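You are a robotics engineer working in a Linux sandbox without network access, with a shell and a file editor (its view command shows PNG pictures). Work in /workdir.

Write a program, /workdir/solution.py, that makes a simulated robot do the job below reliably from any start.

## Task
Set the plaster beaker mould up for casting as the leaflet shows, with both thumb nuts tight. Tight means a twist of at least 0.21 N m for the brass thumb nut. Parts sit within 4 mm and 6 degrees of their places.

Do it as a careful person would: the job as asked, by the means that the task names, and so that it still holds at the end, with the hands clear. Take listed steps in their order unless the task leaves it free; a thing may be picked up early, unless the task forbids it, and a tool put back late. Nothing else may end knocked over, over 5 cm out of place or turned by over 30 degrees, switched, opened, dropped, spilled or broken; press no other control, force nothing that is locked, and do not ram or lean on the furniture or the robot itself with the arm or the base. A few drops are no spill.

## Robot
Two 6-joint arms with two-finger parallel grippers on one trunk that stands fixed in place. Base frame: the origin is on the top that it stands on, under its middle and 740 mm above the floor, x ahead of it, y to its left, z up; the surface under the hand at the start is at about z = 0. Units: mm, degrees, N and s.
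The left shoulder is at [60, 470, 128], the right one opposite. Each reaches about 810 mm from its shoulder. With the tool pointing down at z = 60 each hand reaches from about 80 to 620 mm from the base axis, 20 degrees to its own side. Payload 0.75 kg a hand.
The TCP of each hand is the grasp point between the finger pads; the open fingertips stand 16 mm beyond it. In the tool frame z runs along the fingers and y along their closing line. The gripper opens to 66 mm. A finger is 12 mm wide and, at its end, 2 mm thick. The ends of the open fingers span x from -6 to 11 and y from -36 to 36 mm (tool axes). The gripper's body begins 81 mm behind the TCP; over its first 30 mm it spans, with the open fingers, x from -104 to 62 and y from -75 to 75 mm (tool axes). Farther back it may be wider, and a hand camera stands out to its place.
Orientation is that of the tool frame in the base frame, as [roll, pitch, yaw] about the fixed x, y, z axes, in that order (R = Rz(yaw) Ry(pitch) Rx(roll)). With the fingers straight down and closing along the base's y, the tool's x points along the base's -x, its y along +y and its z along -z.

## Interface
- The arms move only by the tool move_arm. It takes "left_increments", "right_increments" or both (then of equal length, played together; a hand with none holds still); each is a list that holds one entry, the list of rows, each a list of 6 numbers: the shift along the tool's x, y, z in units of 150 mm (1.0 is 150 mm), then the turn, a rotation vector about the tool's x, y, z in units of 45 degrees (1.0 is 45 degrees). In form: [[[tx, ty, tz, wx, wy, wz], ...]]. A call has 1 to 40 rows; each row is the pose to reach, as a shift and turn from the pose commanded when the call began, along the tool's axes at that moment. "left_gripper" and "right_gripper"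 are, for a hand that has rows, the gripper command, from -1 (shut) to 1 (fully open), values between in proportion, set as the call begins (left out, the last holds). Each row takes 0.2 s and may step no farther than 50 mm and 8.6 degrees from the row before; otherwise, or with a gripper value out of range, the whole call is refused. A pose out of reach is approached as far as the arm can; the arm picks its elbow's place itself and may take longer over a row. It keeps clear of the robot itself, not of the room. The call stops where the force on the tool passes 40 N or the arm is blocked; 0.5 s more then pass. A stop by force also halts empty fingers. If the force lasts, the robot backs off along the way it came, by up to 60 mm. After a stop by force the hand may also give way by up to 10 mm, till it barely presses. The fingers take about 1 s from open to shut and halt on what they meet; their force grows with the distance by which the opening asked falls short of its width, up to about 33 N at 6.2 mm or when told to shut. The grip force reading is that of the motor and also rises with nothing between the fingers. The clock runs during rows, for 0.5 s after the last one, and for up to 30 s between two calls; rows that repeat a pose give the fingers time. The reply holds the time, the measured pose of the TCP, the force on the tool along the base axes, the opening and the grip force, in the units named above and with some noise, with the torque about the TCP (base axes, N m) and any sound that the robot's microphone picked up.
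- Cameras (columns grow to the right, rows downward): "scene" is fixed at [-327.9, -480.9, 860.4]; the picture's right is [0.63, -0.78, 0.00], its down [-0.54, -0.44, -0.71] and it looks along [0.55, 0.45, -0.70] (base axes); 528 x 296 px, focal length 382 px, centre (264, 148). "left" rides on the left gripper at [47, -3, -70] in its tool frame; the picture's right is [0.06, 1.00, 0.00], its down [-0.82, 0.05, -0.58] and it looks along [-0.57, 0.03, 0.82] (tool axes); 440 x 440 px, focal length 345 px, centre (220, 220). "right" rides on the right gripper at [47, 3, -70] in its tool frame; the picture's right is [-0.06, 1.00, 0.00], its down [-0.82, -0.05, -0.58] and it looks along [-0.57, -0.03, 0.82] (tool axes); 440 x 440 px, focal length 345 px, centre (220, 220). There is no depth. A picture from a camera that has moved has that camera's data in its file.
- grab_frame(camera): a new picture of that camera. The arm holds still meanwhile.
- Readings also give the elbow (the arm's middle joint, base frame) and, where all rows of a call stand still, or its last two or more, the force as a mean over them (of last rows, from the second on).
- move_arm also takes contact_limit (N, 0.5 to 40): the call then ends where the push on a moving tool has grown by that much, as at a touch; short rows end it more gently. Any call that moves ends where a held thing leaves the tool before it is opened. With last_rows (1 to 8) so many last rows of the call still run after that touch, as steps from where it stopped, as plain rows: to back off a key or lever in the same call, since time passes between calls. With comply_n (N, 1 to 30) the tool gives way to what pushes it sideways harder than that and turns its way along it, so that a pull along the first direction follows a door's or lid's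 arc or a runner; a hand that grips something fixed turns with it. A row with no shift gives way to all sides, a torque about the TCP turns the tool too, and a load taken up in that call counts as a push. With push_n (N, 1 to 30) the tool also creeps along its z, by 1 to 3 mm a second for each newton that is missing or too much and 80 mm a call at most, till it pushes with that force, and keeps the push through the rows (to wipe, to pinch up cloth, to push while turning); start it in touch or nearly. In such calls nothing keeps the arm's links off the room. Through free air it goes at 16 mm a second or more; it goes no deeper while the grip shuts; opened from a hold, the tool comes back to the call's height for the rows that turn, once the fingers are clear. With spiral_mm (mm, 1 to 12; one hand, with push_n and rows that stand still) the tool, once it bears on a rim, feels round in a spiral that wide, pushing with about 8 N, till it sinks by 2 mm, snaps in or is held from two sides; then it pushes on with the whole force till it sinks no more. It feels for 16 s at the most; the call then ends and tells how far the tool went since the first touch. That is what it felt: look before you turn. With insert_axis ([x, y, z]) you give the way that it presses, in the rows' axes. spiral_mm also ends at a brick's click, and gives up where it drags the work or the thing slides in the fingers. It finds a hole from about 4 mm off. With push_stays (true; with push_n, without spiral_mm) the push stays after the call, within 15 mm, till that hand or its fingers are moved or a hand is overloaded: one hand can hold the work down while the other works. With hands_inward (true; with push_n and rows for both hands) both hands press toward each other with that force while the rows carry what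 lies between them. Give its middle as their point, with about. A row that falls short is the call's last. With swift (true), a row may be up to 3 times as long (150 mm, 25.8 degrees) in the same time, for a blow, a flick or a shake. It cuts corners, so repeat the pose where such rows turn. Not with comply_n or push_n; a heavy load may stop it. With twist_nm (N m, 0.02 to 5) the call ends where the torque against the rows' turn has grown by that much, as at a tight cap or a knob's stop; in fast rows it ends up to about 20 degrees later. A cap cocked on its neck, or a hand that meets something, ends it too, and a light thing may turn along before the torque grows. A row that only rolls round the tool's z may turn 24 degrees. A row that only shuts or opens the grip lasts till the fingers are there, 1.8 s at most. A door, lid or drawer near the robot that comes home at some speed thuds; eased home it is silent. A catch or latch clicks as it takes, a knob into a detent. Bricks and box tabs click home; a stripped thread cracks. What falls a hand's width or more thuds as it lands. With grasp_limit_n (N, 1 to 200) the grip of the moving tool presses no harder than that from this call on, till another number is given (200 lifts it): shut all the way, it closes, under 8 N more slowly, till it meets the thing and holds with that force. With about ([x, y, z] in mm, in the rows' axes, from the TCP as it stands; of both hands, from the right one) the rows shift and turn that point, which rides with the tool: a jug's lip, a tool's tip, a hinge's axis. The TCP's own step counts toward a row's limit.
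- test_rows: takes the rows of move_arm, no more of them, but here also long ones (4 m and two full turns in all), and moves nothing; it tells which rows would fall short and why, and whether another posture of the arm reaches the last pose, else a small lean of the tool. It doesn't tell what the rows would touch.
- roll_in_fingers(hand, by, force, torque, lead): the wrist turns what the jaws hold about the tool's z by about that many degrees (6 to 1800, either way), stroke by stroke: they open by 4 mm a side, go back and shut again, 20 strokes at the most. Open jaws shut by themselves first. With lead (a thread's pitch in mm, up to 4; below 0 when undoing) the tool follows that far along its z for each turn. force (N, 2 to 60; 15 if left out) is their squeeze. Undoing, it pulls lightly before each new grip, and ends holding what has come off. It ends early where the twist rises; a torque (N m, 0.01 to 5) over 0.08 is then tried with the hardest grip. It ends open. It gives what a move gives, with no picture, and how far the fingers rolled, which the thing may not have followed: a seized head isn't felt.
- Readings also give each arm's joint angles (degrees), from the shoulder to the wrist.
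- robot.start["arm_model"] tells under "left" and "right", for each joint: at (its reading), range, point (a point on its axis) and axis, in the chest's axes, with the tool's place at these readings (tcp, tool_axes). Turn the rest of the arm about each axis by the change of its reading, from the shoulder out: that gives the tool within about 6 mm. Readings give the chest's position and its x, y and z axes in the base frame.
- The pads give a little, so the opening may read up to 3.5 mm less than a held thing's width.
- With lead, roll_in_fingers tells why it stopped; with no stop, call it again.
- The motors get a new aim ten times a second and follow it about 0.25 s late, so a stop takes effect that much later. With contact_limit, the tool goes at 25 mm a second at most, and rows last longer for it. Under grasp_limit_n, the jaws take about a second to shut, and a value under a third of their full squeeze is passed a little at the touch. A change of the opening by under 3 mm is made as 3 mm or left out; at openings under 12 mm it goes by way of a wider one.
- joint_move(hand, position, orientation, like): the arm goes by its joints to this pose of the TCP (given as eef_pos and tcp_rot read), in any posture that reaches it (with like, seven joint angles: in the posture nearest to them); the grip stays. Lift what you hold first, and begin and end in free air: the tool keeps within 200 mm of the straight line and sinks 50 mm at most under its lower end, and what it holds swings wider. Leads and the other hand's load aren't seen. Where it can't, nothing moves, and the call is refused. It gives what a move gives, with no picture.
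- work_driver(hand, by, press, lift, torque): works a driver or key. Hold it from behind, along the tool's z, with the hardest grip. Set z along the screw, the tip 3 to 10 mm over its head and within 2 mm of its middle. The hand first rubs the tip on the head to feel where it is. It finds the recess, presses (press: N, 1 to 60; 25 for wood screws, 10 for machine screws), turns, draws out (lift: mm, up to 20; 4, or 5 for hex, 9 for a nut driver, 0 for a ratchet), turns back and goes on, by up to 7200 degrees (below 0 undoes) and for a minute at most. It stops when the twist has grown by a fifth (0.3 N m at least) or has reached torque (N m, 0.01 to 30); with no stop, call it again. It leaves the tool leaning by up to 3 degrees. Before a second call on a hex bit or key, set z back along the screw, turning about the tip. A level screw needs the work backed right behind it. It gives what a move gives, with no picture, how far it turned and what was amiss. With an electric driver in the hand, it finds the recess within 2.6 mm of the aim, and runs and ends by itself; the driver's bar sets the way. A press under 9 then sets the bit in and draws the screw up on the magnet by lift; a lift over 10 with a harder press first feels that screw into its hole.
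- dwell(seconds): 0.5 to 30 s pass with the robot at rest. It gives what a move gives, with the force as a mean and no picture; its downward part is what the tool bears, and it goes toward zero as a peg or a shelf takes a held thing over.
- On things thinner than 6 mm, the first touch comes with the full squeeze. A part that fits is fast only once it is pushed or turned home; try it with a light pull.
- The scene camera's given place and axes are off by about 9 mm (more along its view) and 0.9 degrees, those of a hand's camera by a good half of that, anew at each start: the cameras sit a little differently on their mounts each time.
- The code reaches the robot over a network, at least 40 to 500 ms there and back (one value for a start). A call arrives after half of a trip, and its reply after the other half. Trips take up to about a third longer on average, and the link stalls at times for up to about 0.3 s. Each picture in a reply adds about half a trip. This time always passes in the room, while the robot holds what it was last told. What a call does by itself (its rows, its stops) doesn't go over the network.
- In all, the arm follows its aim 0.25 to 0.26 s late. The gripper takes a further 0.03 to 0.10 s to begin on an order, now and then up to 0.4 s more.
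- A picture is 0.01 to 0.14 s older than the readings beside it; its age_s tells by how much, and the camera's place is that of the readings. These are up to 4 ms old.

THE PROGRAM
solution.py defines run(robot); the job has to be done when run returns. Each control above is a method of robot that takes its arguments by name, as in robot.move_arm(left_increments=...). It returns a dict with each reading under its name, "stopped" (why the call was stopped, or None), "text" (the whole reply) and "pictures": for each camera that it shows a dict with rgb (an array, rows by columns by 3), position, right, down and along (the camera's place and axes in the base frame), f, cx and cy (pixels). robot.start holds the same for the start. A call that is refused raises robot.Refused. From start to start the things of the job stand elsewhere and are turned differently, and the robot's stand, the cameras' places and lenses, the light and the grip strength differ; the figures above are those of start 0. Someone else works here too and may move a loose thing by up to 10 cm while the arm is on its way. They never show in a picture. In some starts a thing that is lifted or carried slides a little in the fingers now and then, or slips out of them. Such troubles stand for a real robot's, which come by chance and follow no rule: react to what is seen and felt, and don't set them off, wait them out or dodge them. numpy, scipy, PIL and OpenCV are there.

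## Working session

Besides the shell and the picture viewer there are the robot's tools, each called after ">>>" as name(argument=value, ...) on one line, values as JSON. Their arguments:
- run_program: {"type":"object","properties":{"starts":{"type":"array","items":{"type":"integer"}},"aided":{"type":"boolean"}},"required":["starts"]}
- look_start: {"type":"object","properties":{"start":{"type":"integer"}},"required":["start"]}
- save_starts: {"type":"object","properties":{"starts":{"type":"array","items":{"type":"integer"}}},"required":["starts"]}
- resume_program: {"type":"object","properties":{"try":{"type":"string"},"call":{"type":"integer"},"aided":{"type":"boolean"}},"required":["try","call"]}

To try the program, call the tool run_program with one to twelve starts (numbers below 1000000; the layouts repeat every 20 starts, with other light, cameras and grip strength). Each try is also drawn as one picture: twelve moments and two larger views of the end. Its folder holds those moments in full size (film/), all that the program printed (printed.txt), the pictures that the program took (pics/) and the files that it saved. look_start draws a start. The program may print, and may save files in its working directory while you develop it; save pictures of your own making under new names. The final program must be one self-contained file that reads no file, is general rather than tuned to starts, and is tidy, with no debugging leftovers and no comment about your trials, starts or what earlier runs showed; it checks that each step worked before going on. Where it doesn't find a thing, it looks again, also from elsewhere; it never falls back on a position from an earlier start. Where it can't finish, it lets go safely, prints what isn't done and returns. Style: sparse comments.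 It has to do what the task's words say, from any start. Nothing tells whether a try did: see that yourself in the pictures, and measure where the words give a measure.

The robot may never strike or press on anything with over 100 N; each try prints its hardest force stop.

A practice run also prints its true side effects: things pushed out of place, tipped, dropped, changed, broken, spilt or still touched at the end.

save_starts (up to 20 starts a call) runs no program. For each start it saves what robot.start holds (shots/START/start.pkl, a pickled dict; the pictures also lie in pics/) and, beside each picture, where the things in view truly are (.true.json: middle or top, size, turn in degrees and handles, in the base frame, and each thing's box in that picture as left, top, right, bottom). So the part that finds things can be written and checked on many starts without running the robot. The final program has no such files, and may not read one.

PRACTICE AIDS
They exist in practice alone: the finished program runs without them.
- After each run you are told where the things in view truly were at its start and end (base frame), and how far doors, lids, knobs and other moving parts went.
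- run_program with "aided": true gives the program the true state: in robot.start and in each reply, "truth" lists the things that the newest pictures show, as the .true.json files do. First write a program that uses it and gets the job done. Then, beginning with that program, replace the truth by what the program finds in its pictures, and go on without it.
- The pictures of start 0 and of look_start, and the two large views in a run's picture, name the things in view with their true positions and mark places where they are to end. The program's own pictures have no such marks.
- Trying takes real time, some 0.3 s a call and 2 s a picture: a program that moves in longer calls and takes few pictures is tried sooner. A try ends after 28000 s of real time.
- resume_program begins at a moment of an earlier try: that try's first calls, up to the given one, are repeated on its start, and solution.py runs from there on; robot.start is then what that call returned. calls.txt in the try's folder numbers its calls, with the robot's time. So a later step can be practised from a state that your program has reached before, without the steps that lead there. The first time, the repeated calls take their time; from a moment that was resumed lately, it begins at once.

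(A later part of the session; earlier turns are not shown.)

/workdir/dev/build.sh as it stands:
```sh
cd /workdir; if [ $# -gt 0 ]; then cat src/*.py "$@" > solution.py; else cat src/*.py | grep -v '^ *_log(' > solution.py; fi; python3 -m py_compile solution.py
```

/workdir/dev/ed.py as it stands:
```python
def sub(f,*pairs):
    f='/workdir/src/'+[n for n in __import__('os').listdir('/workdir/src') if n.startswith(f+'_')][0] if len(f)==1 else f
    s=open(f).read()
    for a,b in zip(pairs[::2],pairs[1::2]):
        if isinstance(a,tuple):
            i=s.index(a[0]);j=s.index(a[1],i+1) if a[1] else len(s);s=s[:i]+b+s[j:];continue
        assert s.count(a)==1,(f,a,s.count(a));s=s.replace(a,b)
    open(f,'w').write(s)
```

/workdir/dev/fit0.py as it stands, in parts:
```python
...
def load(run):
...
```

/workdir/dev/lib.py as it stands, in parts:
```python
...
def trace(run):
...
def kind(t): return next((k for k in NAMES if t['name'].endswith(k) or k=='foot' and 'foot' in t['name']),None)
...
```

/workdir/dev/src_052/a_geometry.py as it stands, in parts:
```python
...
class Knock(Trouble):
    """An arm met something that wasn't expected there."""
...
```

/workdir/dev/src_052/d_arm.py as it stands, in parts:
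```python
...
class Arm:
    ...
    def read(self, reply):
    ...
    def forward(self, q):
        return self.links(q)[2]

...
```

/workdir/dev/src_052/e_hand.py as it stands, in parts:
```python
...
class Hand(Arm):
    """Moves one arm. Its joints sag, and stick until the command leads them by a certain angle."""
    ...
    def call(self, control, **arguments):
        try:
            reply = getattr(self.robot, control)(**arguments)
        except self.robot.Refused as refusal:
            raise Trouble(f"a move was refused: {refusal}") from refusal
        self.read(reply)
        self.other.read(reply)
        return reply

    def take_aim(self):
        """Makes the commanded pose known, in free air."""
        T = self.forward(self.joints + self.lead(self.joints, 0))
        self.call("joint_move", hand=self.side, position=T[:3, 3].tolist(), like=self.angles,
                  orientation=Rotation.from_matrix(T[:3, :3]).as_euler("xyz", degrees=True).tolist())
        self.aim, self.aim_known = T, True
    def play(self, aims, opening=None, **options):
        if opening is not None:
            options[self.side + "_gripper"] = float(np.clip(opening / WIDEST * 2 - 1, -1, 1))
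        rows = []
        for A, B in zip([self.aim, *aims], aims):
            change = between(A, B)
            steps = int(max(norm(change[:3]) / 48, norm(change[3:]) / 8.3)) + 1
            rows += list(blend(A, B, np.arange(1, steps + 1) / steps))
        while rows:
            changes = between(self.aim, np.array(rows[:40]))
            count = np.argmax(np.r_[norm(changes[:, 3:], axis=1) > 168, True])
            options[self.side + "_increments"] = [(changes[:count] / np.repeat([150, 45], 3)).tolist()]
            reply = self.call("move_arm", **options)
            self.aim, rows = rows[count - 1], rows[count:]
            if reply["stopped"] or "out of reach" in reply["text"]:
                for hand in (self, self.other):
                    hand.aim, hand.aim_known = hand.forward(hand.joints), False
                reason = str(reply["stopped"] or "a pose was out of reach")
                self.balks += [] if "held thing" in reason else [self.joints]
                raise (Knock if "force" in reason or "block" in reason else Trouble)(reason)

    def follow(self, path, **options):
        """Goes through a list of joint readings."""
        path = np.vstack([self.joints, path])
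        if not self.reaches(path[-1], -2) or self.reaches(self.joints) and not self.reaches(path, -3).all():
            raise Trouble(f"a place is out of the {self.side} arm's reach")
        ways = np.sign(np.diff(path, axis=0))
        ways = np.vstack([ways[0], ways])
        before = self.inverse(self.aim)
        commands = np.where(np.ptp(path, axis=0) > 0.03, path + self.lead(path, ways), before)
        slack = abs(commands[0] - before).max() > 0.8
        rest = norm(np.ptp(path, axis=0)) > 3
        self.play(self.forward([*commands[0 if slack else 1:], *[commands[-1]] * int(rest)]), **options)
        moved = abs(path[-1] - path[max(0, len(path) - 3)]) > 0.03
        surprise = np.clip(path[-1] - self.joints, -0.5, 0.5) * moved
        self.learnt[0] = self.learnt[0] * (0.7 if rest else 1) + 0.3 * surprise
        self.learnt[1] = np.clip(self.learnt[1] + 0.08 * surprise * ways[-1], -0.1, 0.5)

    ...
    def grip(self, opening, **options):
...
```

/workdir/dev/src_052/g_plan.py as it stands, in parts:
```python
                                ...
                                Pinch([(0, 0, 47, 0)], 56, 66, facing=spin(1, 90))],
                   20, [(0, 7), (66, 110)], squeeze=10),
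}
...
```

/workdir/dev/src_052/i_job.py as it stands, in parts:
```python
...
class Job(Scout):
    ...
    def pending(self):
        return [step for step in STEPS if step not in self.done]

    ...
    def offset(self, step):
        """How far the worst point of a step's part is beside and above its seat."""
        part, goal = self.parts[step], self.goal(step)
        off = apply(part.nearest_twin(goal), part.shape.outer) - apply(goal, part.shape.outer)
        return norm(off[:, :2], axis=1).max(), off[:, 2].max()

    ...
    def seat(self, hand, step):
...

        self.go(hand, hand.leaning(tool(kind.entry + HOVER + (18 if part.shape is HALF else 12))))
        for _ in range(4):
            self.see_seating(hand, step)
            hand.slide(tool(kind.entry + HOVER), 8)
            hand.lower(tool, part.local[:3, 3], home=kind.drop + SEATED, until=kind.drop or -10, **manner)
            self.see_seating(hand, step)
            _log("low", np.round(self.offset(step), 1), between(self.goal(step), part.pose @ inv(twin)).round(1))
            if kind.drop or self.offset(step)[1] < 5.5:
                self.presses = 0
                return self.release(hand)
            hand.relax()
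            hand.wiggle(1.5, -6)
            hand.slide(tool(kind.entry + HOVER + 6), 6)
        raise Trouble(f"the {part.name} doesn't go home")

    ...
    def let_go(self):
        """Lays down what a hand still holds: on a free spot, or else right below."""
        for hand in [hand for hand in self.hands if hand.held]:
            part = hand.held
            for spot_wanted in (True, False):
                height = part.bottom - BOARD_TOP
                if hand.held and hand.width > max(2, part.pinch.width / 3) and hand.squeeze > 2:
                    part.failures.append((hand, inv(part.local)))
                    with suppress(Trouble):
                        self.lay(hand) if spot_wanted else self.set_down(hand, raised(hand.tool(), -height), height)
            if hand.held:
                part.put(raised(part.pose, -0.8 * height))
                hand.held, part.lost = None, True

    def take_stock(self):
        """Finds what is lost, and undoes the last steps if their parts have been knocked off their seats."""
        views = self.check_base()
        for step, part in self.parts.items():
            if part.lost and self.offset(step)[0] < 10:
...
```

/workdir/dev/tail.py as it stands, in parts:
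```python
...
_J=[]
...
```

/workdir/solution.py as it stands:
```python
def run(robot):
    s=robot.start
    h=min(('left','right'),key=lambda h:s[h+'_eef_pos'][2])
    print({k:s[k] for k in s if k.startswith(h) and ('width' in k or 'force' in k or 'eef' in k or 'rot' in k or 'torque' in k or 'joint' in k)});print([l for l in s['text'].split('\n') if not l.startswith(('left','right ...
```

```bash
cd /workdir; for d in runs/037_* runs/041_* runs/031_*; do [ -f $d/log.txt ] && grep -q 'DONE funnel' $d/log.txt && grep ' low ' $d/log.txt | tail -1; done | cut -c1-80; cat > /tmp/f.py <<'E'
exec(open('/workdir/dev/lib.py').read())
for d in sorted(glob.glob('/workdir/runs/041*/trace.pkl')):
    L=pickle.load(open(d,'rb'));I=[i for i in range(len(L)-30,len(L)) if isinstance(L[i][2],dict) and 'lower' in L[i][2]['who']]
    if not I:continue
    s='left' if 'left_increments' in L[I[0]][1] else 'right';z=np.array([L[i][2][s+'_eef_pos'][2] for i in I])
    print((z-z[-1])[-7:].round(1),[round(L[i][2][s+'_wrist_force'][2]) for i in I][-7:])
E
python3 /tmp/f.py; grep -n "FUNNEL\b" -A3 src/b_shapes.py | head -20; sed -n 1,40p src/d_arm.py
```

```text
813 low [1.1 1.6] [ 0.5 -0.9  1.1 -0.8  0.4 -0.1]
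932 low [0.8 0.4] [ 0.1  0.4  0.2 -0.4  0.3  0.1]
853 low [2.3 2.2] [ 0.6  0.9  1.5 -0.2  1.5 -0. ]
907 low [1.7 1.4] [-0.3  1.6  1.2  0.3 -0.3  0.6]
971 low [1.8 1. ] [-1.  -1.1  0.8 -0.  -0.5  0.2]
941 low [1.7 0.5] [ 0.4 -1.3  0.2  0.5 -0.3  0.6]
848 low [1.7 2. ] [-1.   0.3  1.7  0.1 -0.8  0.9]
847 low [1.3 0.7] [ 0.3  1.1  0.2  0.5  0.9 -0.6]
870 low [1.3 0.9] [ 0.6 -0.5  0.6  0.4  0.3  0.5]
936 low [1.8 1. ] [-0.7 -0.6  0.5  0.5 -0.8  0.3]
953 low [1.7 1.8] [ 0.9 -0.2  1.3 -0.7  0.8 -0. ]
849 low [1.6 0.2] [-1.6 -0.2 -0.1 -0.4  0.3  0.3]
940 low [1.8 0.4] [ 1.7 -0.4  0.3 -0.3  0.   0.1]
972 low [1.3 1.2] [ 0.5 -0.9  1.   0.3 -0.3  0.3]
856 low [1.3 1.8] [-0.2  0.8  1.5 -0.4 -0.3 -0.5]
896 low [1.8 2.1] [ 0.7  0.2  1.6 -0.3  1.  -0.4]
983 low [2.4 0.8] [-1.5  0.4  0.3  0.6 -0.9 -0.1]
885 low [1.1 0.9] [-0.1  0.4  0.5 -0.7 -0.5  0. ]
1033 low [3.2 1.9] [ 0.6  2.1  1.4 -0.9  0.5  0.2]
883 low [2.3 0.7] [-1.4 -1.2  0.5  0.3 -0.4  0. ]
832 low [2.1 1.8] [ 0.5 -1.3  1.4  0.5  0.6  0.2]
839 low [1.1 0.3] [-0.4  0.8  0.2 -0.2  0.2  0.3]
936 low [1.9 1.1] [-1.1 -0.5  0.7  0.7 -0.5 -0.4]
961 low [1.1 0.5] [-0.6 -0.   0.1 -0.5 -0.5 -0.2]
901 low [1.3 2.1] [1.  0.6 1.8 0.5 0.4 0.4]
965 low [3.9 2.3] [ 0.7  2.   1.4 -1.8  0.5 -0.1]
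891 low [1.5 2.8] [-1.4  0.6  2.4  0.8 -0.1  0.2]
1017 low [1.2 0.3] [ 0.3 -0.9  0.1  0.1  0.5  0.1]
[10.8  6.1  3.2  0.8 -0.1 -0.1  0. ] [3, 3, 2, 3, 3, 4, 6]
[9.9 7.5 5.7 2.5 1.  0.3 0. ] [3, 3, 3, 3, 4, 7, 11]
[12.3  6.9  5.2  2.2  0.2  0.   0. ] [4, 4, 3, 3, 3, 5, 6]
[ 6.4  3.2  1.2 -0.1  0.   0.1  0. ] [4, 3, 3, 4, 4, 3, 6]
[12.8  9.8  5.7  2.5  0.2  0.3  0. ] [2, 2, 2, 2, 2, 5, 7]
[ 6.9  5.4  2.2  0.3 -0.2 -0.1  0. ] [4, 4, 4, 3, 5, 4, 6]
[ 7.9  5.   3.6  1.2 -0.2 -0.1  0. ] [3, 4, 4, 3, 4, 5, 7]
[11.  10.1  8.7  6.1  3.7  2.4  0. ] [3, 10, 11, 12, 12, 10, 10]
[ 7.   4.2  1.9 -0.2 -0.1  0.   0. ] [3, 4, 2, 4, 4, 5, 6]
166:FUNNEL = Vessel("green",
167-                [Round(11, (0, 20)), Round(15.5, (20, 24)), Round(15.5, (24, 42), top=28), Round(28, (42, 54))],
168-                [(26, 54), (8.5, 21), (8.5, 0)])
169-LEAFLET = Shape("white", [Box((0, 3), 210, (0, 297))])
# ---------------------------------------------------------------- arms

class Arm:
    """One arm's geometry. Joints are waist, shoulder, elbow, forearm roll, wrist and tool roll."""

    # Joint offsets, camera mount, sag of shoulder and elbow, the arm's own mount.
    ERROR_SPREAD = [1, 0.6, 0.6, 3, 2.5, 2.5, 4, 4, 6, 0.5, 0.5, 0.5, 0.3, 0.3, 4, 4, 3, 0.3, 0.3, 0.1]
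    LOWEST = np.array([-150, -70, 26, -80, 15, -164])
    HIGHEST = np.array([150, 63, 160, 80, 118, 164])

    def __init__(self, side, start):
        self.side = side
        model = start["arm_model"][side]
        _, shoulder, _, elbow, _, wrist, _ = np.array(model["point"], float)
        self.shoulder = shoulder + start["chest position"]
        self.upper, self.fore, self.hand = norm(elbow - shoulder), norm(wrist - elbow), norm(model["tcp"] - wrist)
        self.crook = np.degrees(np.arccos(unit(elbow - shoulder)[2])) - model["at"][1]
        self.errors, self.balks = np.zeros(len(self.ERROR_SPREAD)), []
        self.read(start)
        self.given_mount = inv(self.forward(self.joints)) @ camera_pose(start["pictures"][side])
        self.balance = np.ones(3, np.float32)

    def read(self, reply):
        side = self.side
        turn = Rotation.from_euler("xyz", reply[side + "_tcp_rot"], degrees=True).as_rotvec(degrees=True)
        self.joints = self.inverse(pose(reply[side + "_eef_pos"], turn))
        self.angles = [float(a) for a in reply[side + "_joint angles"]]
        self.width, self.squeeze = float(reply[side + "_width"]), float(reply[side + "_grasp_force"])
        self.force = np.array(reply[side + "_wrist_force"], float)
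        self.torque = np.array(reply[side + "_torque"], float)

    def links(self, q):
        q = np.moveaxis(np.asarray(q, float), -1, 0)
        waist = spin(2, q[0])
        elbow = self.shoulder + (waist @ spin(1, q[1] + self.crook))[..., :3, 2] * self.upper
        T = waist @ spin(1, q[1] + q[2])
        wrist = elbow + T[..., :3, 2] * self.fore
        T = T @ spin(2, q[3]) @ spin(1, q[4]) @ spin(2, q[5])
        T[..., :3, 3] = wrist + T[..., :3, 2] * self.hand
        return elbow, wrist, T
```

```bash
cd /workdir; python3 - <<'E'
exec(open('/workdir/dev/ed.py').read())
sub('e','''        self.other.read(reply)
        return reply
''','''        self.other.read(reply)
        if reply["stopped"] or "out of reach" in reply["text"]:
            for hand in (self, self.other):
                hand.aim, hand.aim_known = hand.forward(hand.joints), False
            reason = str(reply["stopped"] or "a pose was out of reach")
            self.balks += [] if "held thing" in reason else [self.joints]
            raise (Knock if "force" in reason or "block" in reason else Trouble)(reason)
''',('            reply = self.call("move_arm", **options)','\n    def follow'),'''            self.call("move_arm", **options)
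            self.aim, rows = rows[count - 1], rows[count:]
''')
sub('g','20, [(0, 7), (66, 110)], squeeze=10)','20, [(0, 7), (66, 110)], drop=2, squeeze=10)')
sub('i','if kind.drop or self.offset(step)[1] < 5.5:','if part.shape is HOOP or self.offset(step)[1] < kind.drop + 5.5:',
'''                hand.held, part.lost = None, True

''','''                hand.held, part.lost = None, True
        for hand in [hand for hand in self.hands if hand.width > 4 and hand.squeeze > 4]:
            with suppress(Trouble):
                hand.grip(min(hand.width + 15, WIDEST))

''','"""Lays down what a hand still holds: on a free spot, or else right below."""','"""Lays down what a hand still carries, on a free spot or else right below, and frees what it only grips."""')
E
cat > /tmp/f.py <<'E'
import pickle,glob,collections
C=collections.Counter();Q=[]
for d in sorted(glob.glob('/workdir/runs/0[2-4]*/trace.pkl')):
    try:L=pickle.load(open(d,'rb'))
    except Exception:continue
    for n,kw,r in L:
        if isinstance(r,dict) and n!='start' and (r.get('stopped') or 'out of reach' in r.get('text','')):
            C[n,__import__('re').sub(r'\d+','#',str(r['stopped']))[:80]]+=1
            if 'held' in str(r['stopped']):
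                s='left' if 'left_increments' in kw else 'right';Q.append((r[s+'_width'],r[s+'_grasp_force']))
for k,v in C.most_common():print(v,k)
print(sorted(Q)[::4])
E
python3 /tmp/f.py; sed -n 28,62p src/e_hand.py; grep -n balks src/*.py
```

```text
54 ('move_arm', 'stopped in row # (left hand): the held thing left the tool; the commanded pose i')
28 ('move_arm', 'stopped in row # (left hand): the torque grew by the amount asked; the commanded')
18 ('move_arm', 'None')
13 ('move_arm', 'stopped in row # (right hand): the held thing left the tool; the commanded pose ')
12 ('move_arm', 'stopped in row # (right hand): the torque grew by the amount asked; the commande')
5 ('move_arm', 'stopped in row # (right hand): the force on the tool passed its limit at # N (th')
[(0.0, 14.6), (0.0, 16.3), (0.0, 17.1), (0.0, 19.3), (0.0, 21.9), (0.0, 23.1), (0.0, 24.0), (0.0, 25.1), (0.0, 25.4), (0.0, 25.7), (0.0, 25.8), (0.0, 26.0), (0.0, 26.1), (4.7, 6.9), (7.2, 23.9), (7.2, 24.5), (21.8, 0.0)]
    def call(self, control, **arguments):
        try:
            reply = getattr(self.robot, control)(**arguments)
        except self.robot.Refused as refusal:
            raise Trouble(f"a move was refused: {refusal}") from refusal
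        self.read(reply)
        self.other.read(reply)
        if reply["stopped"] or "out of reach" in reply["text"]:
            for hand in (self, self.other):
                hand.aim, hand.aim_known = hand.forward(hand.joints), False
            reason = str(reply["stopped"] or "a pose was out of reach")
            self.balks += [] if "held thing" in reason else [self.joints]
            raise (Knock if "force" in reason or "block" in reason else Trouble)(reason)

    def take_aim(self):
        """Makes the commanded pose known, in free air."""
        T = self.forward(self.joints + self.lead(self.joints, 0))
        self.call("joint_move", hand=self.side, position=T[:3, 3].tolist(), like=self.angles,
                  orientation=Rotation.from_matrix(T[:3, :3]).as_euler("xyz", degrees=True).tolist())
        self.aim, self.aim_known = T, True

    def play(self, aims, opening=None, **options):
        if opening is not None:
            options[self.side + "_gripper"] = float(np.clip(opening / WIDEST * 2 - 1, -1, 1))
        rows = []
        for A, B in zip([self.aim, *aims], aims):
            change = between(A, B)
            steps = int(max(norm(change[:3]) / 48, norm(change[3:]) / 8.3)) + 1
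            rows += list(blend(A, B, np.arange(1, steps + 1) / steps))
        while rows:
            changes = between(self.aim, np.array(rows[:40]))
            count = np.argmax(np.r_[norm(changes[:, 3:], axis=1) > 168, True])
            options[self.side + "_increments"] = [(changes[:count] / np.repeat([150, 45], 3)).tolist()]
            self.call("move_arm", **options)
            self.aim, rows = rows[count - 1], rows[count:]
src/d_arm.py:18:        self.errors, self.balks = np.zeros(len(self.ERROR_SPREAD)), []
src/d_arm.py:90:        return ends.sum(-1) + sum(15 * (abs(q - balk).max(-1) < 20) for balk in self.balks)
src/e_hand.py:39:            self.balks += [] if "held thing" in reason else [self.joints]
```

```bash
cd /workdir; cat > dev/knock.py <<'E'

_once=Counter()
_call=Hand.call
def _c(self,control,**k):
    import sys
    _call(self,control,**k);fr=sys._getframe(1);who=[]
    while fr: who.append(fr.f_code.co_name);fr=fr.f_back
    step=(_J[0].pending() or [''])[0] if _J else ''
    key='bar' if step=='bar' and 'take' in who and control=='dwell' else 'nut' if 'turn' in who and self.squeeze>10 else None
    if key:
        _once[key]+=1
        if _once[key]=={'bar':1,'nut':12}[key]:
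            self.aim_known=False
            raise Knock('injected '+key)
Hand.call=_c
E
sh dev/build.sh dev/tail.py dev/knock.py
```

```text
(no output)
```

>>> run_program(starts=[223,225], aided=true)

```text
start 223: the program ran to its end; ended at 1614 s after 952 calls; force stops 0; side effects: none; picture: runs/058_start223/film.png
truly, at the start (base frame, mm): mould clamp base middle [345.0, -37.0, 101.0], turned -170.0 degrees; plaster foot block middle [456.0, 325.0, 29.0], turned -94.0 degrees; plaster mould half middle [362.0, 330.0, 50.0], turned -93.0 degrees; plaster mould half middle [206.0, 327.0, 48.0], turned 171.0 degrees; mould hoop middle [494.0, -333.0, 21.0], turned -114.0 degrees; plaster pouring collar middle [462.0, 159.0, 28.0], turned 95.0 degrees; wooden clamp bar middle [280.0, -305.0, 18.0], turned 93.0 degrees; slip funnel middle [465.0, -200.0, 43.0], turned -90.0 degrees; brass thumb nut middle [377.0, -219.0, 21.0], turned -103.0 degrees; brass thumb nut middle [381.0, -347.0, 21.0], turned 115.0 degrees; orange t-shirt middle [359.0, 521.0, 35.0], its own corners (two of the hem, then the upper outer ends) [[279.0, 526.0, 2.0], [356.0, 545.0, 2.0], [376.0, 421.0, 1.0], [299.0, 593.0, 3.0]], the middle of its top edge [452.0, 469.0, 2.0], 18% lying open; wooden funnel ring middle [465.0, -200.0, 24.0], turned -90.0 degrees; mould board middle [375.0, -25.0, 6.0], turned -90.0 degrees
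truly, at the end (base frame, mm): mould clamp base middle [345.0, -38.0, 101.0], turned -170.0 degrees; plaster foot block middle [346.0, -38.0, 50.0], turned 10.0 degrees; plaster mould half middle [350.0, -60.0, 91.0], turned -169.0 degrees; plaster mould half middle [342.0, -17.0, 91.0], turned 11.0 degrees; mould hoop middle [346.0, -39.0, 113.0], turned 11.0 degrees; plaster pouring collar middle [346.0, -38.0, 137.0], turned -129.0 degrees; wooden clamp bar middle [345.0, -39.0, 159.0], turned -170.0 degrees; slip funnel middle [346.0, -39.0, 172.0], turned -62.0 degrees; brass thumb nut middle [432.0, -24.0, 174.0], turned -35.0 degrees; brass thumb nut middle [258.0, -53.0, 174.0], turned 144.0 degrees; orange t-shirt middle [359.0, 521.0, 35.0], its own corners (two of the hem, then the upper outer ends) [[279.0, 526.0, 2.0], [356.0, 545.0, 2.0], [376.0, 421.0, 1.0], [299.0, 593.0, 3.0]], the middle of its top edge [452.0, 469.0, 2.0], 18% lying open; wooden funnel ring middle [465.0, -200.0, 24.0], turned -90.0 degrees
foot@79 p1 l1 s1|rear@131 p2 l1 s1|fron@161 p1 l1 s1|hoop@313 p1 l1 s10|<317 ! the collar isn't where it was><333 found [404 166  27] 0>coll@365 p2 l1 s1|<374 ! injected bar><392 found [ 278 -306   19] 0>bar@431 p2 l1 s1|<489 ! injected nut><670 stroke right 0 28 154.1 [11 23 33 42]>firs@674 p1 l1 s3|<918 stroke right 24 24 155.2 [20 27 35]>seco@922 p1 l1 s2|funn@951 p1 l1 s1|The mould is set up.

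start 225: the program ran to its end; ended at 1564 s after 972 calls; force stops 0; side effects: none; picture: runs/058_start225/film.png
truly, at the start (base frame, mm): mould clamp base middle [315.0, 182.0, 101.0], turned 1.0 degrees; plaster foot block middle [472.0, 431.0, 29.0], turned -73.0 degrees; plaster mould half middle [352.0, 365.0, 50.0], turned -90.0 degrees; plaster mould half middle [242.0, 436.0, 50.0], turned 102.0 degrees; mould hoop middle [497.0, -287.0, 19.0], turned 36.0 degrees; plaster pouring collar middle [386.0, 51.0, 28.0], turned 2.0 degrees; wooden clamp bar middle [201.0, -184.0, 15.0], turned -77.0 degrees; slip funnel middle [465.0, -100.0, 43.0], turned -90.0 degrees; brass thumb nut middle [340.0, -51.0, 21.0], turned -61.0 degrees; brass thumb nut middle [351.0, -291.0, 21.0], turned 130.0 degrees; mould board middle [375.0, 75.0, 6.0], turned -90.0 degrees; wooden funnel ring middle [465.0, -100.0, 24.0], turned -90.0 degrees; mould leaflet middle [640.0, 345.0, 133.0], turned -90.0 degrees
truly, at the end (base frame, mm): mould clamp base middle [316.0, 182.0, 101.0], turned 1.0 degrees; plaster foot block middle [317.0, 181.0, 50.0], turned 0.0 degrees; plaster mould half middle [317.0, 159.0, 91.0], turned 179.0 degrees; plaster mould half middle [317.0, 203.0, 91.0], turned -1.0 degrees; mould hoop middle [317.0, 181.0, 112.0], turned 179.0 degrees; plaster pouring collar middle [316.0, 181.0, 137.0], turned 1.0 degrees; wooden clamp bar middle [315.0, 182.0, 159.0], turned 1.0 degrees; slip funnel middle [315.0, 183.0, 172.0], turned -77.0 degrees; brass thumb nut middle [404.0, 183.0, 174.0], turned -54.0 degrees; brass thumb nut middle [228.0, 180.0, 174.0], turned 121.0 degrees; orange t-shirt middle [359.0, 621.0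, 35.0], its own corners (two of the hem, then the upper outer ends) [[279.0, 626.0, 2.0], [356.0, 645.0, 2.0], [376.0, 521.0, 1.0], [299.0, 693.0, 3.0]], the middle of its top edge [452.0, 569.0, 2.0], 18% lying open; mould leaflet middle [640.0, 345.0, 133.0], turned -90.0 degrees
foot@90 p1 l2 s1|rear@120 p1 l1 s1|fron@152 p1 l1 s1|hoop@318 p2 l1 s12|coll@346 p1 l1 s1|<353 ! injected bar><372 found [ 198 -184   16] 12>bar@433 p2 l2 s1|<492 ! injected nut><495 ! a pose was out of reach><643 stroke left 0 172 154.5 [14 23 30 31]>firs@647 p1 l1 s3|<891 stroke left 0 176 154.0 [23 32 32]>seco@895 p2 l1 s2|<939 found [270  -5  40] 0>funn@972 p2 l1 s1|The mould is set up.
```

```bash
cd /workdir; sh dev/build.sh; cat > /tmp/f.py <<'E'
exec(open('/workdir/dev/lib.py').read())
L=trace('058_start225')
for i in range(491,500):
    n,kw,r=L[i]
    if n!='grab_frame':print(i,n,[k[:9] for k in kw],[len(v[0]) for k,v in kw.items() if 'incr' in k],r['who'][2:6],r['left_eef_pos'],r['left_joint angles'],r['left_width'],[l[:200] for l in r['text'].split('\n') if 'reach' in l])
for run in('058_start223','058_start225'):
    L=trace(run);I=[i for i in range(len(L)-30,len(L)) if isinstance(L[i][2],dict) and 'lower' in L[i][2]['who']]
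    s='left' if 'left_increments' in L[I[0]][1] else 'right';z=np.array([L[i][2][s+'_eef_pos'][2] for i in I])
    print((z-z[-1])[-7:].round(1),[round(L[i][2][s+'_wrist_force'][2]) for i in I][-7:])
E
python3 /tmp/f.py; tail -n 14 runs/058_start225/log.txt | cut -c1-110; tail -n 5 runs/058_start223/log.txt | cut -c1-110
```

```text
491 move_arm ['left_incr'] [7] ['play', 'follow', 'turn', 'tighten'] [401.7, 180.4, 191.3] [39.8, 16.8, 0.0, 74.5, 1.1, 87.5, -93.5] 29.1 []
492 move_arm ['left_incr'] [8] ['play', 'follow', 'turn', 'tighten'] [401.7, 180.6, 191.2] [39.7, 16.8, 0.0, 74.5, 1.3, 87.5, -138.4] 29.1 []
493 move_arm ['left_grip', 'left_incr'] [4] ['play', 'grip', 'let_go', 'work'] [401.7, 180.6, 191.2] [39.7, 16.8, 0.0, 74.5, 1.3, 87.5, -138.4] 43.9 []
494 move_arm ['left_incr'] [2] ['play', 'follow', 'swing', 'travel'] [401.5, 180.6, 200.3] [39.7, 16.8, 0.0, 72.8, 1.3, 89.3, -138.4] 43.9 []
495 move_arm ['left_grip', 'left_incr'] [18] ['play', 'follow', 'swing', 'travel'] [400.8, 180.6, 201.8] [39.5, 16.8, 0.0, 72.6, 1.8, 89.6, -175.0] 66.0 ['left hand out of reach, approached as far as the arm can: row 6 (row 6: joint 6 at its end (1 is at the shoulder); short by 2.0 mm and 8.0 degrees)']
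496 move_arm ['left_grip', 'left_incr'] [19] ['play', 'follow', 'swing', 'travel'] [326.0, 269.0, 351.0] [41.7, -11.2, 0.0, 80.2, -7.8, 95.6, -97.4] 66.0 []
497 joint_move ['hand', 'position', 'like', 'orientati'] [] ['take_aim', 'travel', 'go', 'view_of'] [325.9, 268.8, 350.8] [41.7, -11.2, 0.0, 80.2, -7.8, 95.6, -97.4] 66.0 []
498 move_arm ['left_grip', 'left_incr'] [3] ['play', 'follow', 'swing', 'travel'] [331.7, 263.2, 335.3] [41.6, -8.7, 0.0, 80.3, -7.5, 96.0, -97.0] 66.0 []
[18.3 16.2 13.5 10.1  5.9  3.   0. ] [3, 4, 4, 4, 3, 3, 3]
[16.6 14.9 12.2  6.7  4.8  1.8  0. ] [3, 2, 2, 3, 1, 2, 3]
906 held 0.91 0.5 [-0.1 -0.1 -0.1 -0.1 -0.2  0. ]
939 hunt 0.91/3
939 found [270  -5  40] 0
939 review second nut 0.89 128 [-0.1 -0.4 -1.6 -0.5  0.1  0. ]
939 plan left lean 0 
951 held 0.96 0.5 [-0.2  0.  -0.3 -0.2  0.3 -0. ]
953 held 0.96 0.5 [-0.1  0.  -0.   0.   0.1 -0. ]
953 review bar 0.95 166 [-0.   0.6  0.3  0.   0.1 -0. ]
966 held 0.96 0.5 [-0. -0.  0. -0.  0. -0.]
966 review bar 0.95 114 [ 0.   0.2  0.2  0.2  0.1 -0. ]
966 low [1.1 2. ] [-1.   0.4  2.  -0.1 -0.1 -0.1]
971 review bar 0.96 193 [-0.4  0.  -0.1  0.   0.1  0. ]
971 saw 0.96 [ 1.4 -0.1] 
971 DONE funnel
945 review bar 0.82 66 [ 0.3 -0.2  0.5 -0.1  0.1 -0.1]
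945 low [1.1 2. ] [-0.3  1.1  1.9  0.1  0.   0.1]
950 review bar 0.88 163 [ 0.3 -0.7 -0.4 -0.5  0.2  0.1]
950 saw 0.93 [ 1.4 -0.1] 
950 DONE funnel
```

```bash
cd /workdir; sh dev/build.sh; awk 'length>120' solution.py; grep -c '_log\|_once' solution.py; cp solution.py dev/solution_059.py; cp -r src dev/src_059
```

```text
0
```

>>> run_program(starts=[229,230,231,232,233,234,235,236,237,238])

```text
start 229: the program ran to its end; ended at 1718 s after 978 calls; force stops 0; side effects: none; picture: runs/059_start229/film.png
truly, at the start (base frame, mm): mould clamp base middle [375.0, 75.0, 101.0], turned -90.0 degrees; plaster foot block middle [460.0, 365.0, 29.0], turned -90.0 degrees; plaster mould half middle [352.0, 365.0, 50.0], turned -90.0 degrees; plaster mould half middle [254.0, 317.0, 50.0], turned 78.0 degrees; mould hoop middle [519.0, -240.0, 21.0], turned 20.0 degrees; plaster pouring collar middle [514.0, -17.0, 28.0], turned 79.0 degrees; wooden clamp bar middle [230.0, -181.0, 18.0], turned -117.0 degrees; slip funnel middle [465.0, -100.0, 43.0], turned -90.0 degrees; brass thumb nut middle [517.0, 65.0, 21.0], turned -156.0 degrees; brass thumb nut middle [341.0, -288.0, 21.0], turned -101.0 degrees; wooden funnel ring middle [465.0, -100.0, 24.0], turned -90.0 degrees; mould board middle [375.0, 75.0, 6.0], turned -90.0 degrees; mould leaflet middle [640.0, 345.0, 133.0], turned -90.0 degrees
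truly, at the end (base frame, mm): mould clamp base middle [375.0, 75.0, 101.0], turned -90.0 degrees; plaster foot block middle [376.0, 75.0, 50.0], turned -90.0 degrees; plaster mould half middle [398.0, 76.0, 91.0], turned -90.0 degrees; plaster mould half middle [354.0, 75.0, 91.0], turned 90.0 degrees; mould hoop middle [376.0, 75.0, 111.0], turned 90.0 degrees; plaster pouring collar middle [376.0, 74.0, 137.0], turned 76.0 degrees; wooden clamp bar middle [375.0, 74.0, 159.0], turned 90.0 degrees; slip funnel middle [375.0, 74.0, 172.0], turned 179.0 degrees; brass thumb nut middle [375.0, -13.0, 174.0], turned -149.0 degrees; brass thumb nut middle [375.0, 163.0, 174.0], turned 58.0 degrees; orange t-shirt middle [359.0, 621.0, 35.0], its own corners (two of the hem, then the upper outer ends) [[279.0, 626.0, 2.0], [356.0, 645.0, 2.0], [376.0, 521.0, 1.0], [299.0, 693.0, 3.0]], the middle of its top edge [452.0, 569.0, 2.0], 18% lying open; mould leaflet middle [640.0, 345.0, 133.0], turned -90.0 degrees
The mould is set up.

start 230: the program ran to its end; ended at 1443 s after 885 calls; force stops 0; side effects: none; picture: runs/059_start230/film.png
truly, at the start (base frame, mm): mould clamp base middle [332.0, 90.0, 101.0], turned 83.0 degrees; plaster foot block middle [461.0, 393.0, 29.0], turned -86.0 degrees; plaster mould half middle [352.0, 365.0, 50.0], turned -90.0 degrees; plaster mould half middle [192.0, 305.0, 38.0], turned -90.0 degrees; mould hoop middle [490.0, -219.0, 21.0], turned -123.0 degrees; plaster pouring collar middle [475.0, 250.0, 28.0], turned -90.0 degrees; wooden clamp bar middle [195.0, -220.0, 16.0], turned 53.0 degrees; slip funnel middle [517.0, -9.0, 39.0], turned 141.0 degrees; brass thumb nut middle [311.0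, -74.0, 21.0], turned -40.0 degrees; brass thumb nut middle [350.0, -237.0, 21.0], turned -61.0 degrees; mould board middle [375.0, 75.0, 6.0], turned -90.0 degrees; wooden funnel ring middle [465.0, -100.0, 24.0], turned -90.0 degrees; mould leaflet middle [640.0, 345.0, 133.0], turned -90.0 degrees
truly, at the end (base frame, mm): mould clamp base middle [332.0, 89.0, 101.0], turned 83.0 degrees; plaster foot block middle [332.0, 88.0, 50.0], turned -97.0 degrees; plaster mould half middle [310.0, 91.0, 91.0], turned 84.0 degrees; mould hoop middle [332.0, 89.0, 112.0], turned -96.0 degrees; plaster pouring collar middle [331.0, 89.0, 137.0], turned -117.0 degrees; wooden clamp bar middle [331.0, 89.0, 159.0], turned -97.0 degrees; slip funnel middle [330.0, 88.0, 172.0], turned 129.0 degrees; brass thumb nut middle [321.0, 2.0, 174.0], turned -69.0 degrees; brass thumb nut middle [342.0, 177.0, 174.0], turned -38.0 degrees; orange t-shirt middle [359.0, 621.0, 35.0], its own corners (two of the hem, then the upper outer ends) [[279.0, 626.0, 2.0], [356.0, 645.0, 2.0], [376.0, 521.0, 1.0], [299.0, 693.0, 3.0]], the middle of its top edge [452.0, 569.0, 2.0], 18% lying open; mould leaflet middle [640.0, 345.0, 133.0], turned -90.0 degrees
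The mould is set up.

start 231: the program ran to its end; ended at 1695 s after 955 calls; force stops 0; side effects: none; picture: runs/059_start231/film.png
truly, at the start (base frame, mm): mould clamp base middle [312.0, 17.0, 101.0], turned -21.0 degrees; plaster foot block middle [451.0, 344.0, 29.0], turned -5.0 degrees; plaster mould half middle [352.0, 315.0, 50.0], turned -90.0 degrees; plaster mould half middle [191.0, 274.0, 45.0], turned -71.0 degrees; mould hoop middle [490.0, -338.0, 19.0], turned 165.0 degrees; plaster pouring collar middle [394.0, 209.0, 28.0], turned -100.0 degrees; wooden clamp bar middle [186.0, -194.0, 15.0], turned 175.0 degrees; slip funnel middle [506.0, -20.0, 39.0], turned 82.0 degrees; brass thumb nut middle [377.0, -179.0, 21.0], turned 114.0 degrees; brass thumb nut middle [352.0, -275.0, 21.0], turned 90.0 degrees; mould board middle [375.0, 25.0, 6.0], turned -90.0 degrees; wooden funnel ring middle [465.0, -150.0, 24.0], turned -90.0 degrees; mould leaflet middle [640.0, 295.0, 133.0], turned -90.0 degrees
truly, at the end (base frame, mm): mould clamp base middle [312.0, 17.0, 101.0], turned -21.0 degrees; plaster foot block middle [313.0, 18.0, 50.0], turned -21.0 degrees; plaster mould half middle [306.0, -3.0, 91.0], turned 159.0 degrees; plaster mould half middle [322.0, 38.0, 91.0], turned -21.0 degrees; mould hoop middle [314.0, 18.0, 112.0], turned -22.0 degrees; plaster pouring collar middle [314.0, 19.0, 137.0], turned -122.0 degrees; wooden clamp bar middle [312.0, 18.0, 159.0], turned -21.0 degrees; slip funnel middle [311.0, 18.0, 172.0], turned 99.0 degrees; brass thumb nut middle [230.0, 49.0, 174.0], turned -129.0 degrees; brass thumb nut middle [394.0, -14.0, 174.0], turned -35.0 degrees; orange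 t-shirt middle [359.0, 571.0, 35.0], its own corners (two of the hem, then the upper outer ends) [[279.0, 576.0, 2.0], [356.0, 595.0, 2.0], [376.0, 471.0, 1.0], [299.0, 643.0, 3.0]], the middle of its top edge [452.0, 519.0, 2.0], 18% lying open
The mould is set up.

start 232: the program ran to its end; ended at 1475 s after 886 calls; force stops 0; side effects: none; picture: runs/059_start232/film.png
truly, at the start (base frame, mm): mould clamp base middle [266.0, -14.0, 101.0], turned 73.0 degrees; plaster foot block middle [425.0, 327.0, 29.0], turned -178.0 degrees; plaster mould half middle [302.0, 315.0, 50.0], turned -90.0 degrees; plaster mould half middle [171.0, 316.0, 50.0], turned -102.0 degrees; mould hoop middle [401.0, -305.0, 21.0], turned -19.0 degrees; plaster pouring collar middle [390.0, 191.0, 28.0], turned -94.0 degrees; wooden clamp bar middle [122.0, -215.0, 15.0], turned 22.0 degrees; slip funnel middle [415.0, -150.0, 43.0], turned -90.0 degrees; brass thumb nut middle [403.0, 21.0, 21.0], turned 3.0 degrees; brass thumb nut middle [264.0, -226.0, 21.0], turned 108.0 degrees; mould board middle [325.0, 25.0, 6.0], turned -90.0 degrees; wooden funnel ring middle [415.0, -150.0, 24.0], turned -90.0 degrees; mould leaflet middle [590.0, 295.0, 133.0], turned -90.0 degrees
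truly, at the end (base frame, mm): mould clamp base middle [266.0, -15.0, 101.0], turned 72.0 degrees; plaster foot block middle [267.0, -14.0, 50.0], turned -108.0 degrees; plaster mould half middle [288.0, -21.0, 91.0], turned -107.0 degrees; plaster mould half middle [246.0, -8.0, 91.0], turned 73.0 degrees; mould hoop middle [267.0, -15.0, 111.0], turned 73.0 degrees; plaster pouring collar middle [268.0, -15.0, 137.0], turned -127.0 degrees; wooden clamp bar middle [266.0, -15.0, 159.0], turned 73.0 degrees; slip funnel middle [267.0, -17.0, 172.0], turned -73.0 degrees; brass thumb nut middle [293.0, 69.0, 174.0], turned -15.0 degrees; brass thumb nut middle [240.0, -99.0, 174.0], turned 116.0 degrees; mould leaflet middle [590.0, 295.0, 133.0], turned -90.0 degrees
The mould is set up.

start 233: the program ran to its end; ended at 1608 s after 884 calls; force stops 0; side effects: none; picture: runs/059_start233/film.png
truly, at the start (base frame, mm): mould clamp base middle [296.0, 4.0, 101.0], turned -1.0 degrees; plaster foot block middle [400.0, 312.0, 29.0], turned -90.0 degrees; plaster mould half middle [305.0, 356.0, 50.0], turned 81.0 degrees; plaster mould half middle [164.0, 268.0, 50.0], turned 168.0 degrees; mould hoop middle [455.0, -333.0, 18.0], turned -165.0 degrees; plaster pouring collar middle [315.0, 177.0, 28.0], turned -145.0 degrees; wooden clamp bar middle [137.0, -213.0, 15.0], turned 118.0 degrees; slip funnel middle [407.0, -153.0, 43.0], turned -90.0 degrees; brass thumb nut middle [328.0, -292.0, 21.0], turned -91.0 degrees; mould board middle [316.0, 22.0, 6.0], turned -90.0 degrees; wooden funnel ring middle [407.0, -153.0, 24.0], turned -90.0 degrees; mould leaflet middle [599.0, 320.0, 133.0], turned -90.0 degrees
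truly, at the end (base frame, mm): mould clamp base middle [297.0, 3.0, 101.0], turned -2.0 degrees; plaster foot block middle [297.0, 3.0, 50.0], turned 178.0 degrees; plaster mould half middle [297.0, -20.0, 91.0], turned 177.0 degrees; plaster mould half middle [299.0, 24.0, 91.0], turned -3.0 degrees; mould hoop middle [298.0, 2.0, 112.0], turned -3.0 degrees; plaster pouring collar middle [298.0, 2.0, 137.0], turned -153.0 degrees; wooden clamp bar middle [296.0, 3.0, 159.0], turned -2.0 degrees; slip funnel middle [297.0, 3.0, 172.0], turned -41.0 degrees; brass thumb nut middle [385.0, 1.0, 174.0], turned -121.0 degrees; brass thumb nut middle [209.0, 6.0, 174.0], turned -54.0 degrees; orange t-shirt middle [309.0, 571.0, 35.0], its own corners (two of the hem, then the upper outer ends) [[229.0, 576.0, 2.0], [306.0, 595.0, 2.0], [326.0, 471.0, 1.0], [249.0, 643.0, 3.0]], the middle of its top edge [402.0, 519.0, 2.0], 18% lying open; mould leaflet middle [599.0, 320.0, 133.0], turned -90.0 degrees; wooden funnel ring middle [407.0, -153.0, 24.0], turned -90.0 degrees
The mould is set up.

start 234: the program ran to its end; ended at 1435 s after 857 calls; force stops 0; side effects: none; picture: runs/059_start234/film.png
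truly, at the start (base frame, mm): mould clamp base middle [375.0, -25.0, 101.0], turned -90.0 degrees; plaster foot block middle [460.0, 265.0, 29.0], turned -90.0 degrees; plaster mould half middle [344.0, 354.0, 48.0], turned -93.0 degrees; plaster mould half middle [200.0, 287.0, 47.0], turned 147.0 degrees; mould hoop middle [440.0, -363.0, 21.0], turned 78.0 degrees; plaster pouring collar middle [359.0, 146.0, 28.0], turned -26.0 degrees; wooden clamp bar middle [210.0, -250.0, 17.0], turned 50.0 degrees; slip funnel middle [465.0, -200.0, 43.0], turned -90.0 degrees; brass thumb nut middle [506.0, -87.0, 21.0], turned 13.0 degrees; brass thumb nut middle [334.0, -324.0, 21.0], turned 73.0 degrees; mould board middle [375.0, -25.0, 6.0], turned -90.0 degrees; wooden funnel ring middle [465.0, -200.0, 24.0], turned -90.0 degrees; mould leaflet middle [640.0, 245.0, 133.0], turned -90.0 degrees
truly, at the end (base frame, mm): mould clamp base middle [376.0, -26.0, 101.0], turned -90.0 degrees; plaster foot block middle [375.0, -26.0, 50.0], turned -91.0 degrees; plaster mould half middle [397.0, -27.0, 91.0], turned -92.0 degrees; plaster mould half middle [351.0, -26.0, 91.0], turned 88.0 degrees; mould hoop middle [374.0, -27.0, 111.0], turned -92.0 degrees; plaster pouring collar middle [372.0, -27.0, 137.0], turned 14.0 degrees; wooden clamp bar middle [376.0, -26.0, 159.0], turned -91.0 degrees; slip funnel middle [376.0, -27.0, 172.0], turned -103.0 degrees; brass thumb nut middle [375.0, -114.0, 174.0], turned 13.0 degrees; brass thumb nut middle [376.0, 62.0, 174.0], turned 125.0 degrees; orange t-shirt middle [359.0, 521.0, 35.0], its own corners (two of the hem, then the upper outer ends) [[279.0, 526.0, 2.0], [356.0, 545.0, 2.0], [376.0, 421.0, 1.0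], [299.0, 593.0, 3.0]], the middle of its top edge [452.0, 469.0, 2.0], 18% lying open; wooden funnel ring middle [465.0, -200.0, 24.0], turned -90.0 degrees
The mould is set up.

start 235: the program ran to its end; ended at 1724 s after 1067 calls; force stops 0; side effects: none; picture: runs/059_start235/film.png
truly, at the start (base frame, mm): mould clamp base middle [368.0, 146.0, 101.0], turned 156.0 degrees; plaster foot block middle [460.0, 365.0, 29.0], turned -90.0 degrees; plaster mould half middle [352.0, 365.0, 50.0], turned -90.0 degrees; plaster mould half middle [242.0, 430.0, 50.0], turned -71.0 degrees; mould hoop middle [446.0, -308.0, 19.0], turned -26.0 degrees; plaster pouring collar middle [495.0, -24.0, 28.0], turned 176.0 degrees; wooden clamp bar middle [200.0, -196.0, 16.0], turned 48.0 degrees; slip funnel middle [465.0, -100.0, 43.0], turned -90.0 degrees; brass thumb nut middle [403.0, -118.0, 21.0], turned 82.0 degrees; brass thumb nut middle [319.0, -223.0, 21.0], turned 11.0 degrees; wooden funnel ring middle [465.0, -100.0, 24.0], turned -90.0 degrees; mould board middle [375.0, 75.0, 6.0], turned -90.0 degrees; mould leaflet middle [640.0, 345.0, 133.0], turned -90.0 degrees
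truly, at the end (base frame, mm): mould clamp base middle [369.0, 146.0, 101.0], turned 156.0 degrees; plaster foot block middle [370.0, 146.0, 50.0], turned 156.0 degrees; plaster mould half middle [379.0, 167.0, 91.0], turned -24.0 degrees; plaster mould half middle [361.0, 127.0, 91.0], turned 156.0 degrees; mould hoop middle [370.0, 147.0, 112.0], turned -24.0 degrees; plaster pouring collar middle [371.0, 146.0, 137.0], turned -173.0 degrees; wooden clamp bar middle [369.0, 145.0, 159.0], turned 156.0 degrees; slip funnel middle [368.0, 146.0, 172.0], turned -68.0 degrees; brass thumb nut middle [449.0, 110.0, 174.0], turned 137.0 degrees; brass thumb nut middle [289.0, 182.0, 174.0], turned 25.0 degrees; orange t-shirt middle [359.0, 621.0, 35.0], its own corners (two of the hem, then the upper outer ends) [[279.0, 626.0, 2.0], [356.0, 645.0, 2.0], [376.0, 521.0, 1.0], [299.0, 693.0, 3.0]], the middle of its top edge [452.0, 569.0, 2.0], 18% lying open; mould leaflet middle [640.0, 345.0, 133.0], turned -90.0 degrees
The mould is set up.

start 236: the program ran to its end; ended at 1693 s after 1003 calls; force stops 0; side effects: none; picture: runs/059_start236/film.png
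truly, at the start (base frame, mm): mould clamp base middle [277.0, 47.0, 101.0], turned 11.0 degrees; plaster foot block middle [410.0, 315.0, 29.0], turned -90.0 degrees; plaster mould half middle [302.0, 315.0, 50.0], turned -90.0 degrees; plaster mould half middle [123.0, 318.0, 43.0], turned 71.0 degrees; mould hoop middle [421.0, -357.0, 19.0], turned -75.0 degrees; plaster pouring collar middle [352.0, 198.0, 28.0], turned -29.0 degrees; wooden clamp bar middle [203.0, -297.0, 18.0], turned 5.0 degrees; slip funnel middle [452.0, -33.0, 39.0], turned 113.0 degrees; brass thumb nut middle [304.0, -132.0, 21.0], turned -109.0 degrees; brass thumb nut middle [311.0, -211.0, 21.0], turned 131.0 degrees; mould board middle [325.0, 25.0, 6.0], turned -90.0 degrees; wooden funnel ring middle [415.0, -150.0, 24.0], turned -90.0 degrees; mould leaflet middle [597.0, 290.0, 133.0], turned -91.0 degrees
truly, at the end (base frame, mm): mould clamp base middle [277.0, 46.0, 101.0], turned 10.0 degrees; plaster foot block middle [278.0, 47.0, 50.0], turned -169.0 degrees; plaster mould half middle [273.0, 68.0, 91.0], turned 11.0 degrees; plaster mould half middle [281.0, 24.0, 91.0], turned -169.0 degrees; mould hoop middle [277.0, 46.0, 112.0], turned 11.0 degrees; plaster pouring collar middle [277.0, 46.0, 137.0], turned -53.0 degrees; wooden clamp bar middle [277.0, 46.0, 159.0], turned -169.0 degrees; slip funnel middle [276.0, 45.0, 172.0], turned 125.0 degrees; brass thumb nut middle [364.0, 62.0, 174.0], turned -107.0 degrees; brass thumb nut middle [191.0, 30.0, 174.0], turned 57.0 degrees; orange t-shirt middle [309.0, 571.0, 35.0], its own corners (two of the hem, then the upper outer ends) [[229.0, 576.0, 2.0], [306.0, 595.0, 2.0], [326.0, 471.0, 1.0], [249.0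, 643.0, 3.0]], the middle of its top edge [402.0, 519.0, 2.0], 18% lying open; mould leaflet middle [597.0, 290.0, 133.0], turned -91.0 degrees; wooden funnel ring middle [415.0, -150.0, 24.0], turned -90.0 degrees
The mould is set up.

start 237: the program ran to its end; ended at 1598 s after 871 calls; force stops 0; side effects: none; picture: runs/059_start237/film.png
truly, at the start (base frame, mm): mould clamp base middle [334.0, 41.0, 101.0], turned -93.0 degrees; plaster foot block middle [410.0, 315.0, 29.0], turned -90.0 degrees; plaster mould half middle [268.0, 354.0, 50.0], turned 107.0 degrees; plaster mould half middle [168.0, 251.0, 50.0], turned -90.0 degrees; mould hoop middle [350.0, -360.0, 19.0], turned 156.0 degrees; plaster pouring collar middle [367.0, 205.0, 28.0], turned 90.0 degrees; wooden clamp bar middle [113.0, -185.0, 14.0], turned -32.0 degrees; slip funnel middle [282.0, -129.0, 39.0], turned 113.0 degrees; brass thumb nut middle [464.0, 49.0, 21.0], turned 85.0 degrees; brass thumb nut middle [428.0, -225.0, 21.0], turned 116.0 degrees; wooden funnel ring middle [415.0, -150.0, 24.0], turned -90.0 degrees; mould board middle [325.0, 25.0, 6.0], turned -90.0 degrees; mould leaflet middle [595.0, 310.0, 133.0], turned -91.0 degrees
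truly, at the end (base frame, mm): mould clamp base middle [333.0, 41.0, 101.0], turned -93.0 degrees; plaster foot block middle [333.0, 40.0, 50.0], turned -93.0 degrees; plaster mould half middle [311.0, 41.0, 91.0], turned 87.0 degrees; plaster mould half middle [355.0, 40.0, 91.0], turned -93.0 degrees; mould hoop middle [333.0, 40.0, 113.0], turned -93.0 degrees; plaster pouring collar middle [333.0, 41.0, 137.0], turned 73.0 degrees; wooden clamp bar middle [333.0, 40.0, 159.0], turned -93.0 degrees; slip funnel middle [333.0, 39.0, 172.0], turned 94.0 degrees; brass thumb nut middle [338.0, 129.0, 174.0], turned 57.0 degrees; brass thumb nut middle [329.0, -47.0, 174.0], turned 134.0 degrees; orange t-shirt middle [309.0, 571.0, 35.0], its own corners (two of the hem, then the upper outer ends) [[229.0, 576.0, 2.0], [306.0, 595.0, 2.0], [326.0, 471.0, 1.0], [249.0, 643.0, 3.0]], the middle of its top edge [402.0, 519.0, 2.0], 18% lying open; mould leaflet middle [595.0, 310.0, 133.0], turned -91.0 degrees
The mould is set up.

start 238: the program ran to its end; ended at 1407 s after 875 calls; force stops 0; side effects: none; picture: runs/059_start238/film.png
truly, at the start (base frame, mm): mould clamp base middle [315.0, 35.0, 101.0], turned -89.0 degrees; plaster foot block middle [394.0, 327.0, 29.0], turned -89.0 degrees; plaster mould half middle [286.0, 325.0, 50.0], turned -89.0 degrees; plaster mould half middle [158.0, 259.0, 50.0], turned 128.0 degrees; mould hoop middle [454.0, -327.0, 18.0], turned -77.0 degrees; plaster pouring collar middle [412.0, 212.0, 28.0], turned -89.0 degrees; wooden clamp bar middle [165.0, -248.0, 18.0], turned 58.0 degrees; slip funnel middle [440.0, 19.0, 39.0], turned -81.0 degrees; brass thumb nut middle [423.0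, 105.0, 21.0], turned 102.0 degrees; brass thumb nut middle [315.0, -216.0, 21.0], turned -87.0 degrees; wooden funnel ring middle [409.0, -138.0, 24.0], turned -89.0 degrees; mould board middle [315.0, 35.0, 6.0], turned -89.0 degrees; mould leaflet middle [590.0, 295.0, 133.0], turned -90.0 degrees
truly, at the end (base frame, mm): mould clamp base middle [315.0, 36.0, 101.0], turned -89.0 degrees; plaster foot block middle [316.0, 36.0, 50.0], turned -89.0 degrees; plaster mould half middle [338.0, 37.0, 91.0], turned -86.0 degrees; plaster mould half middle [294.0, 34.0, 91.0], turned 94.0 degrees; mould hoop middle [316.0, 36.0, 112.0], turned 94.0 degrees; plaster pouring collar middle [316.0, 37.0, 137.0], turned -117.0 degrees; wooden clamp bar middle [315.0, 35.0, 159.0], turned -89.0 degrees; slip funnel middle [314.0, 36.0, 172.0], turned -87.0 degrees; brass thumb nut middle [317.0, -52.0, 174.0], turned 166.0 degrees; brass thumb nut middle [314.0, 124.0, 174.0], turned -29.0 degrees; orange t-shirt middle [309.0, 571.0, 35.0], its own corners (two of the hem, then the upper outer ends) [[229.0, 576.0, 2.0], [306.0, 595.0, 2.0], [326.0, 471.0, 1.0], [249.0, 643.0, 3.0]], the middle of its top edge [402.0, 519.0, 2.0], 18% lying open; mould leaflet middle [590.0, 295.0, 133.0], turned -90.0 degrees
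The mould is set up.
```

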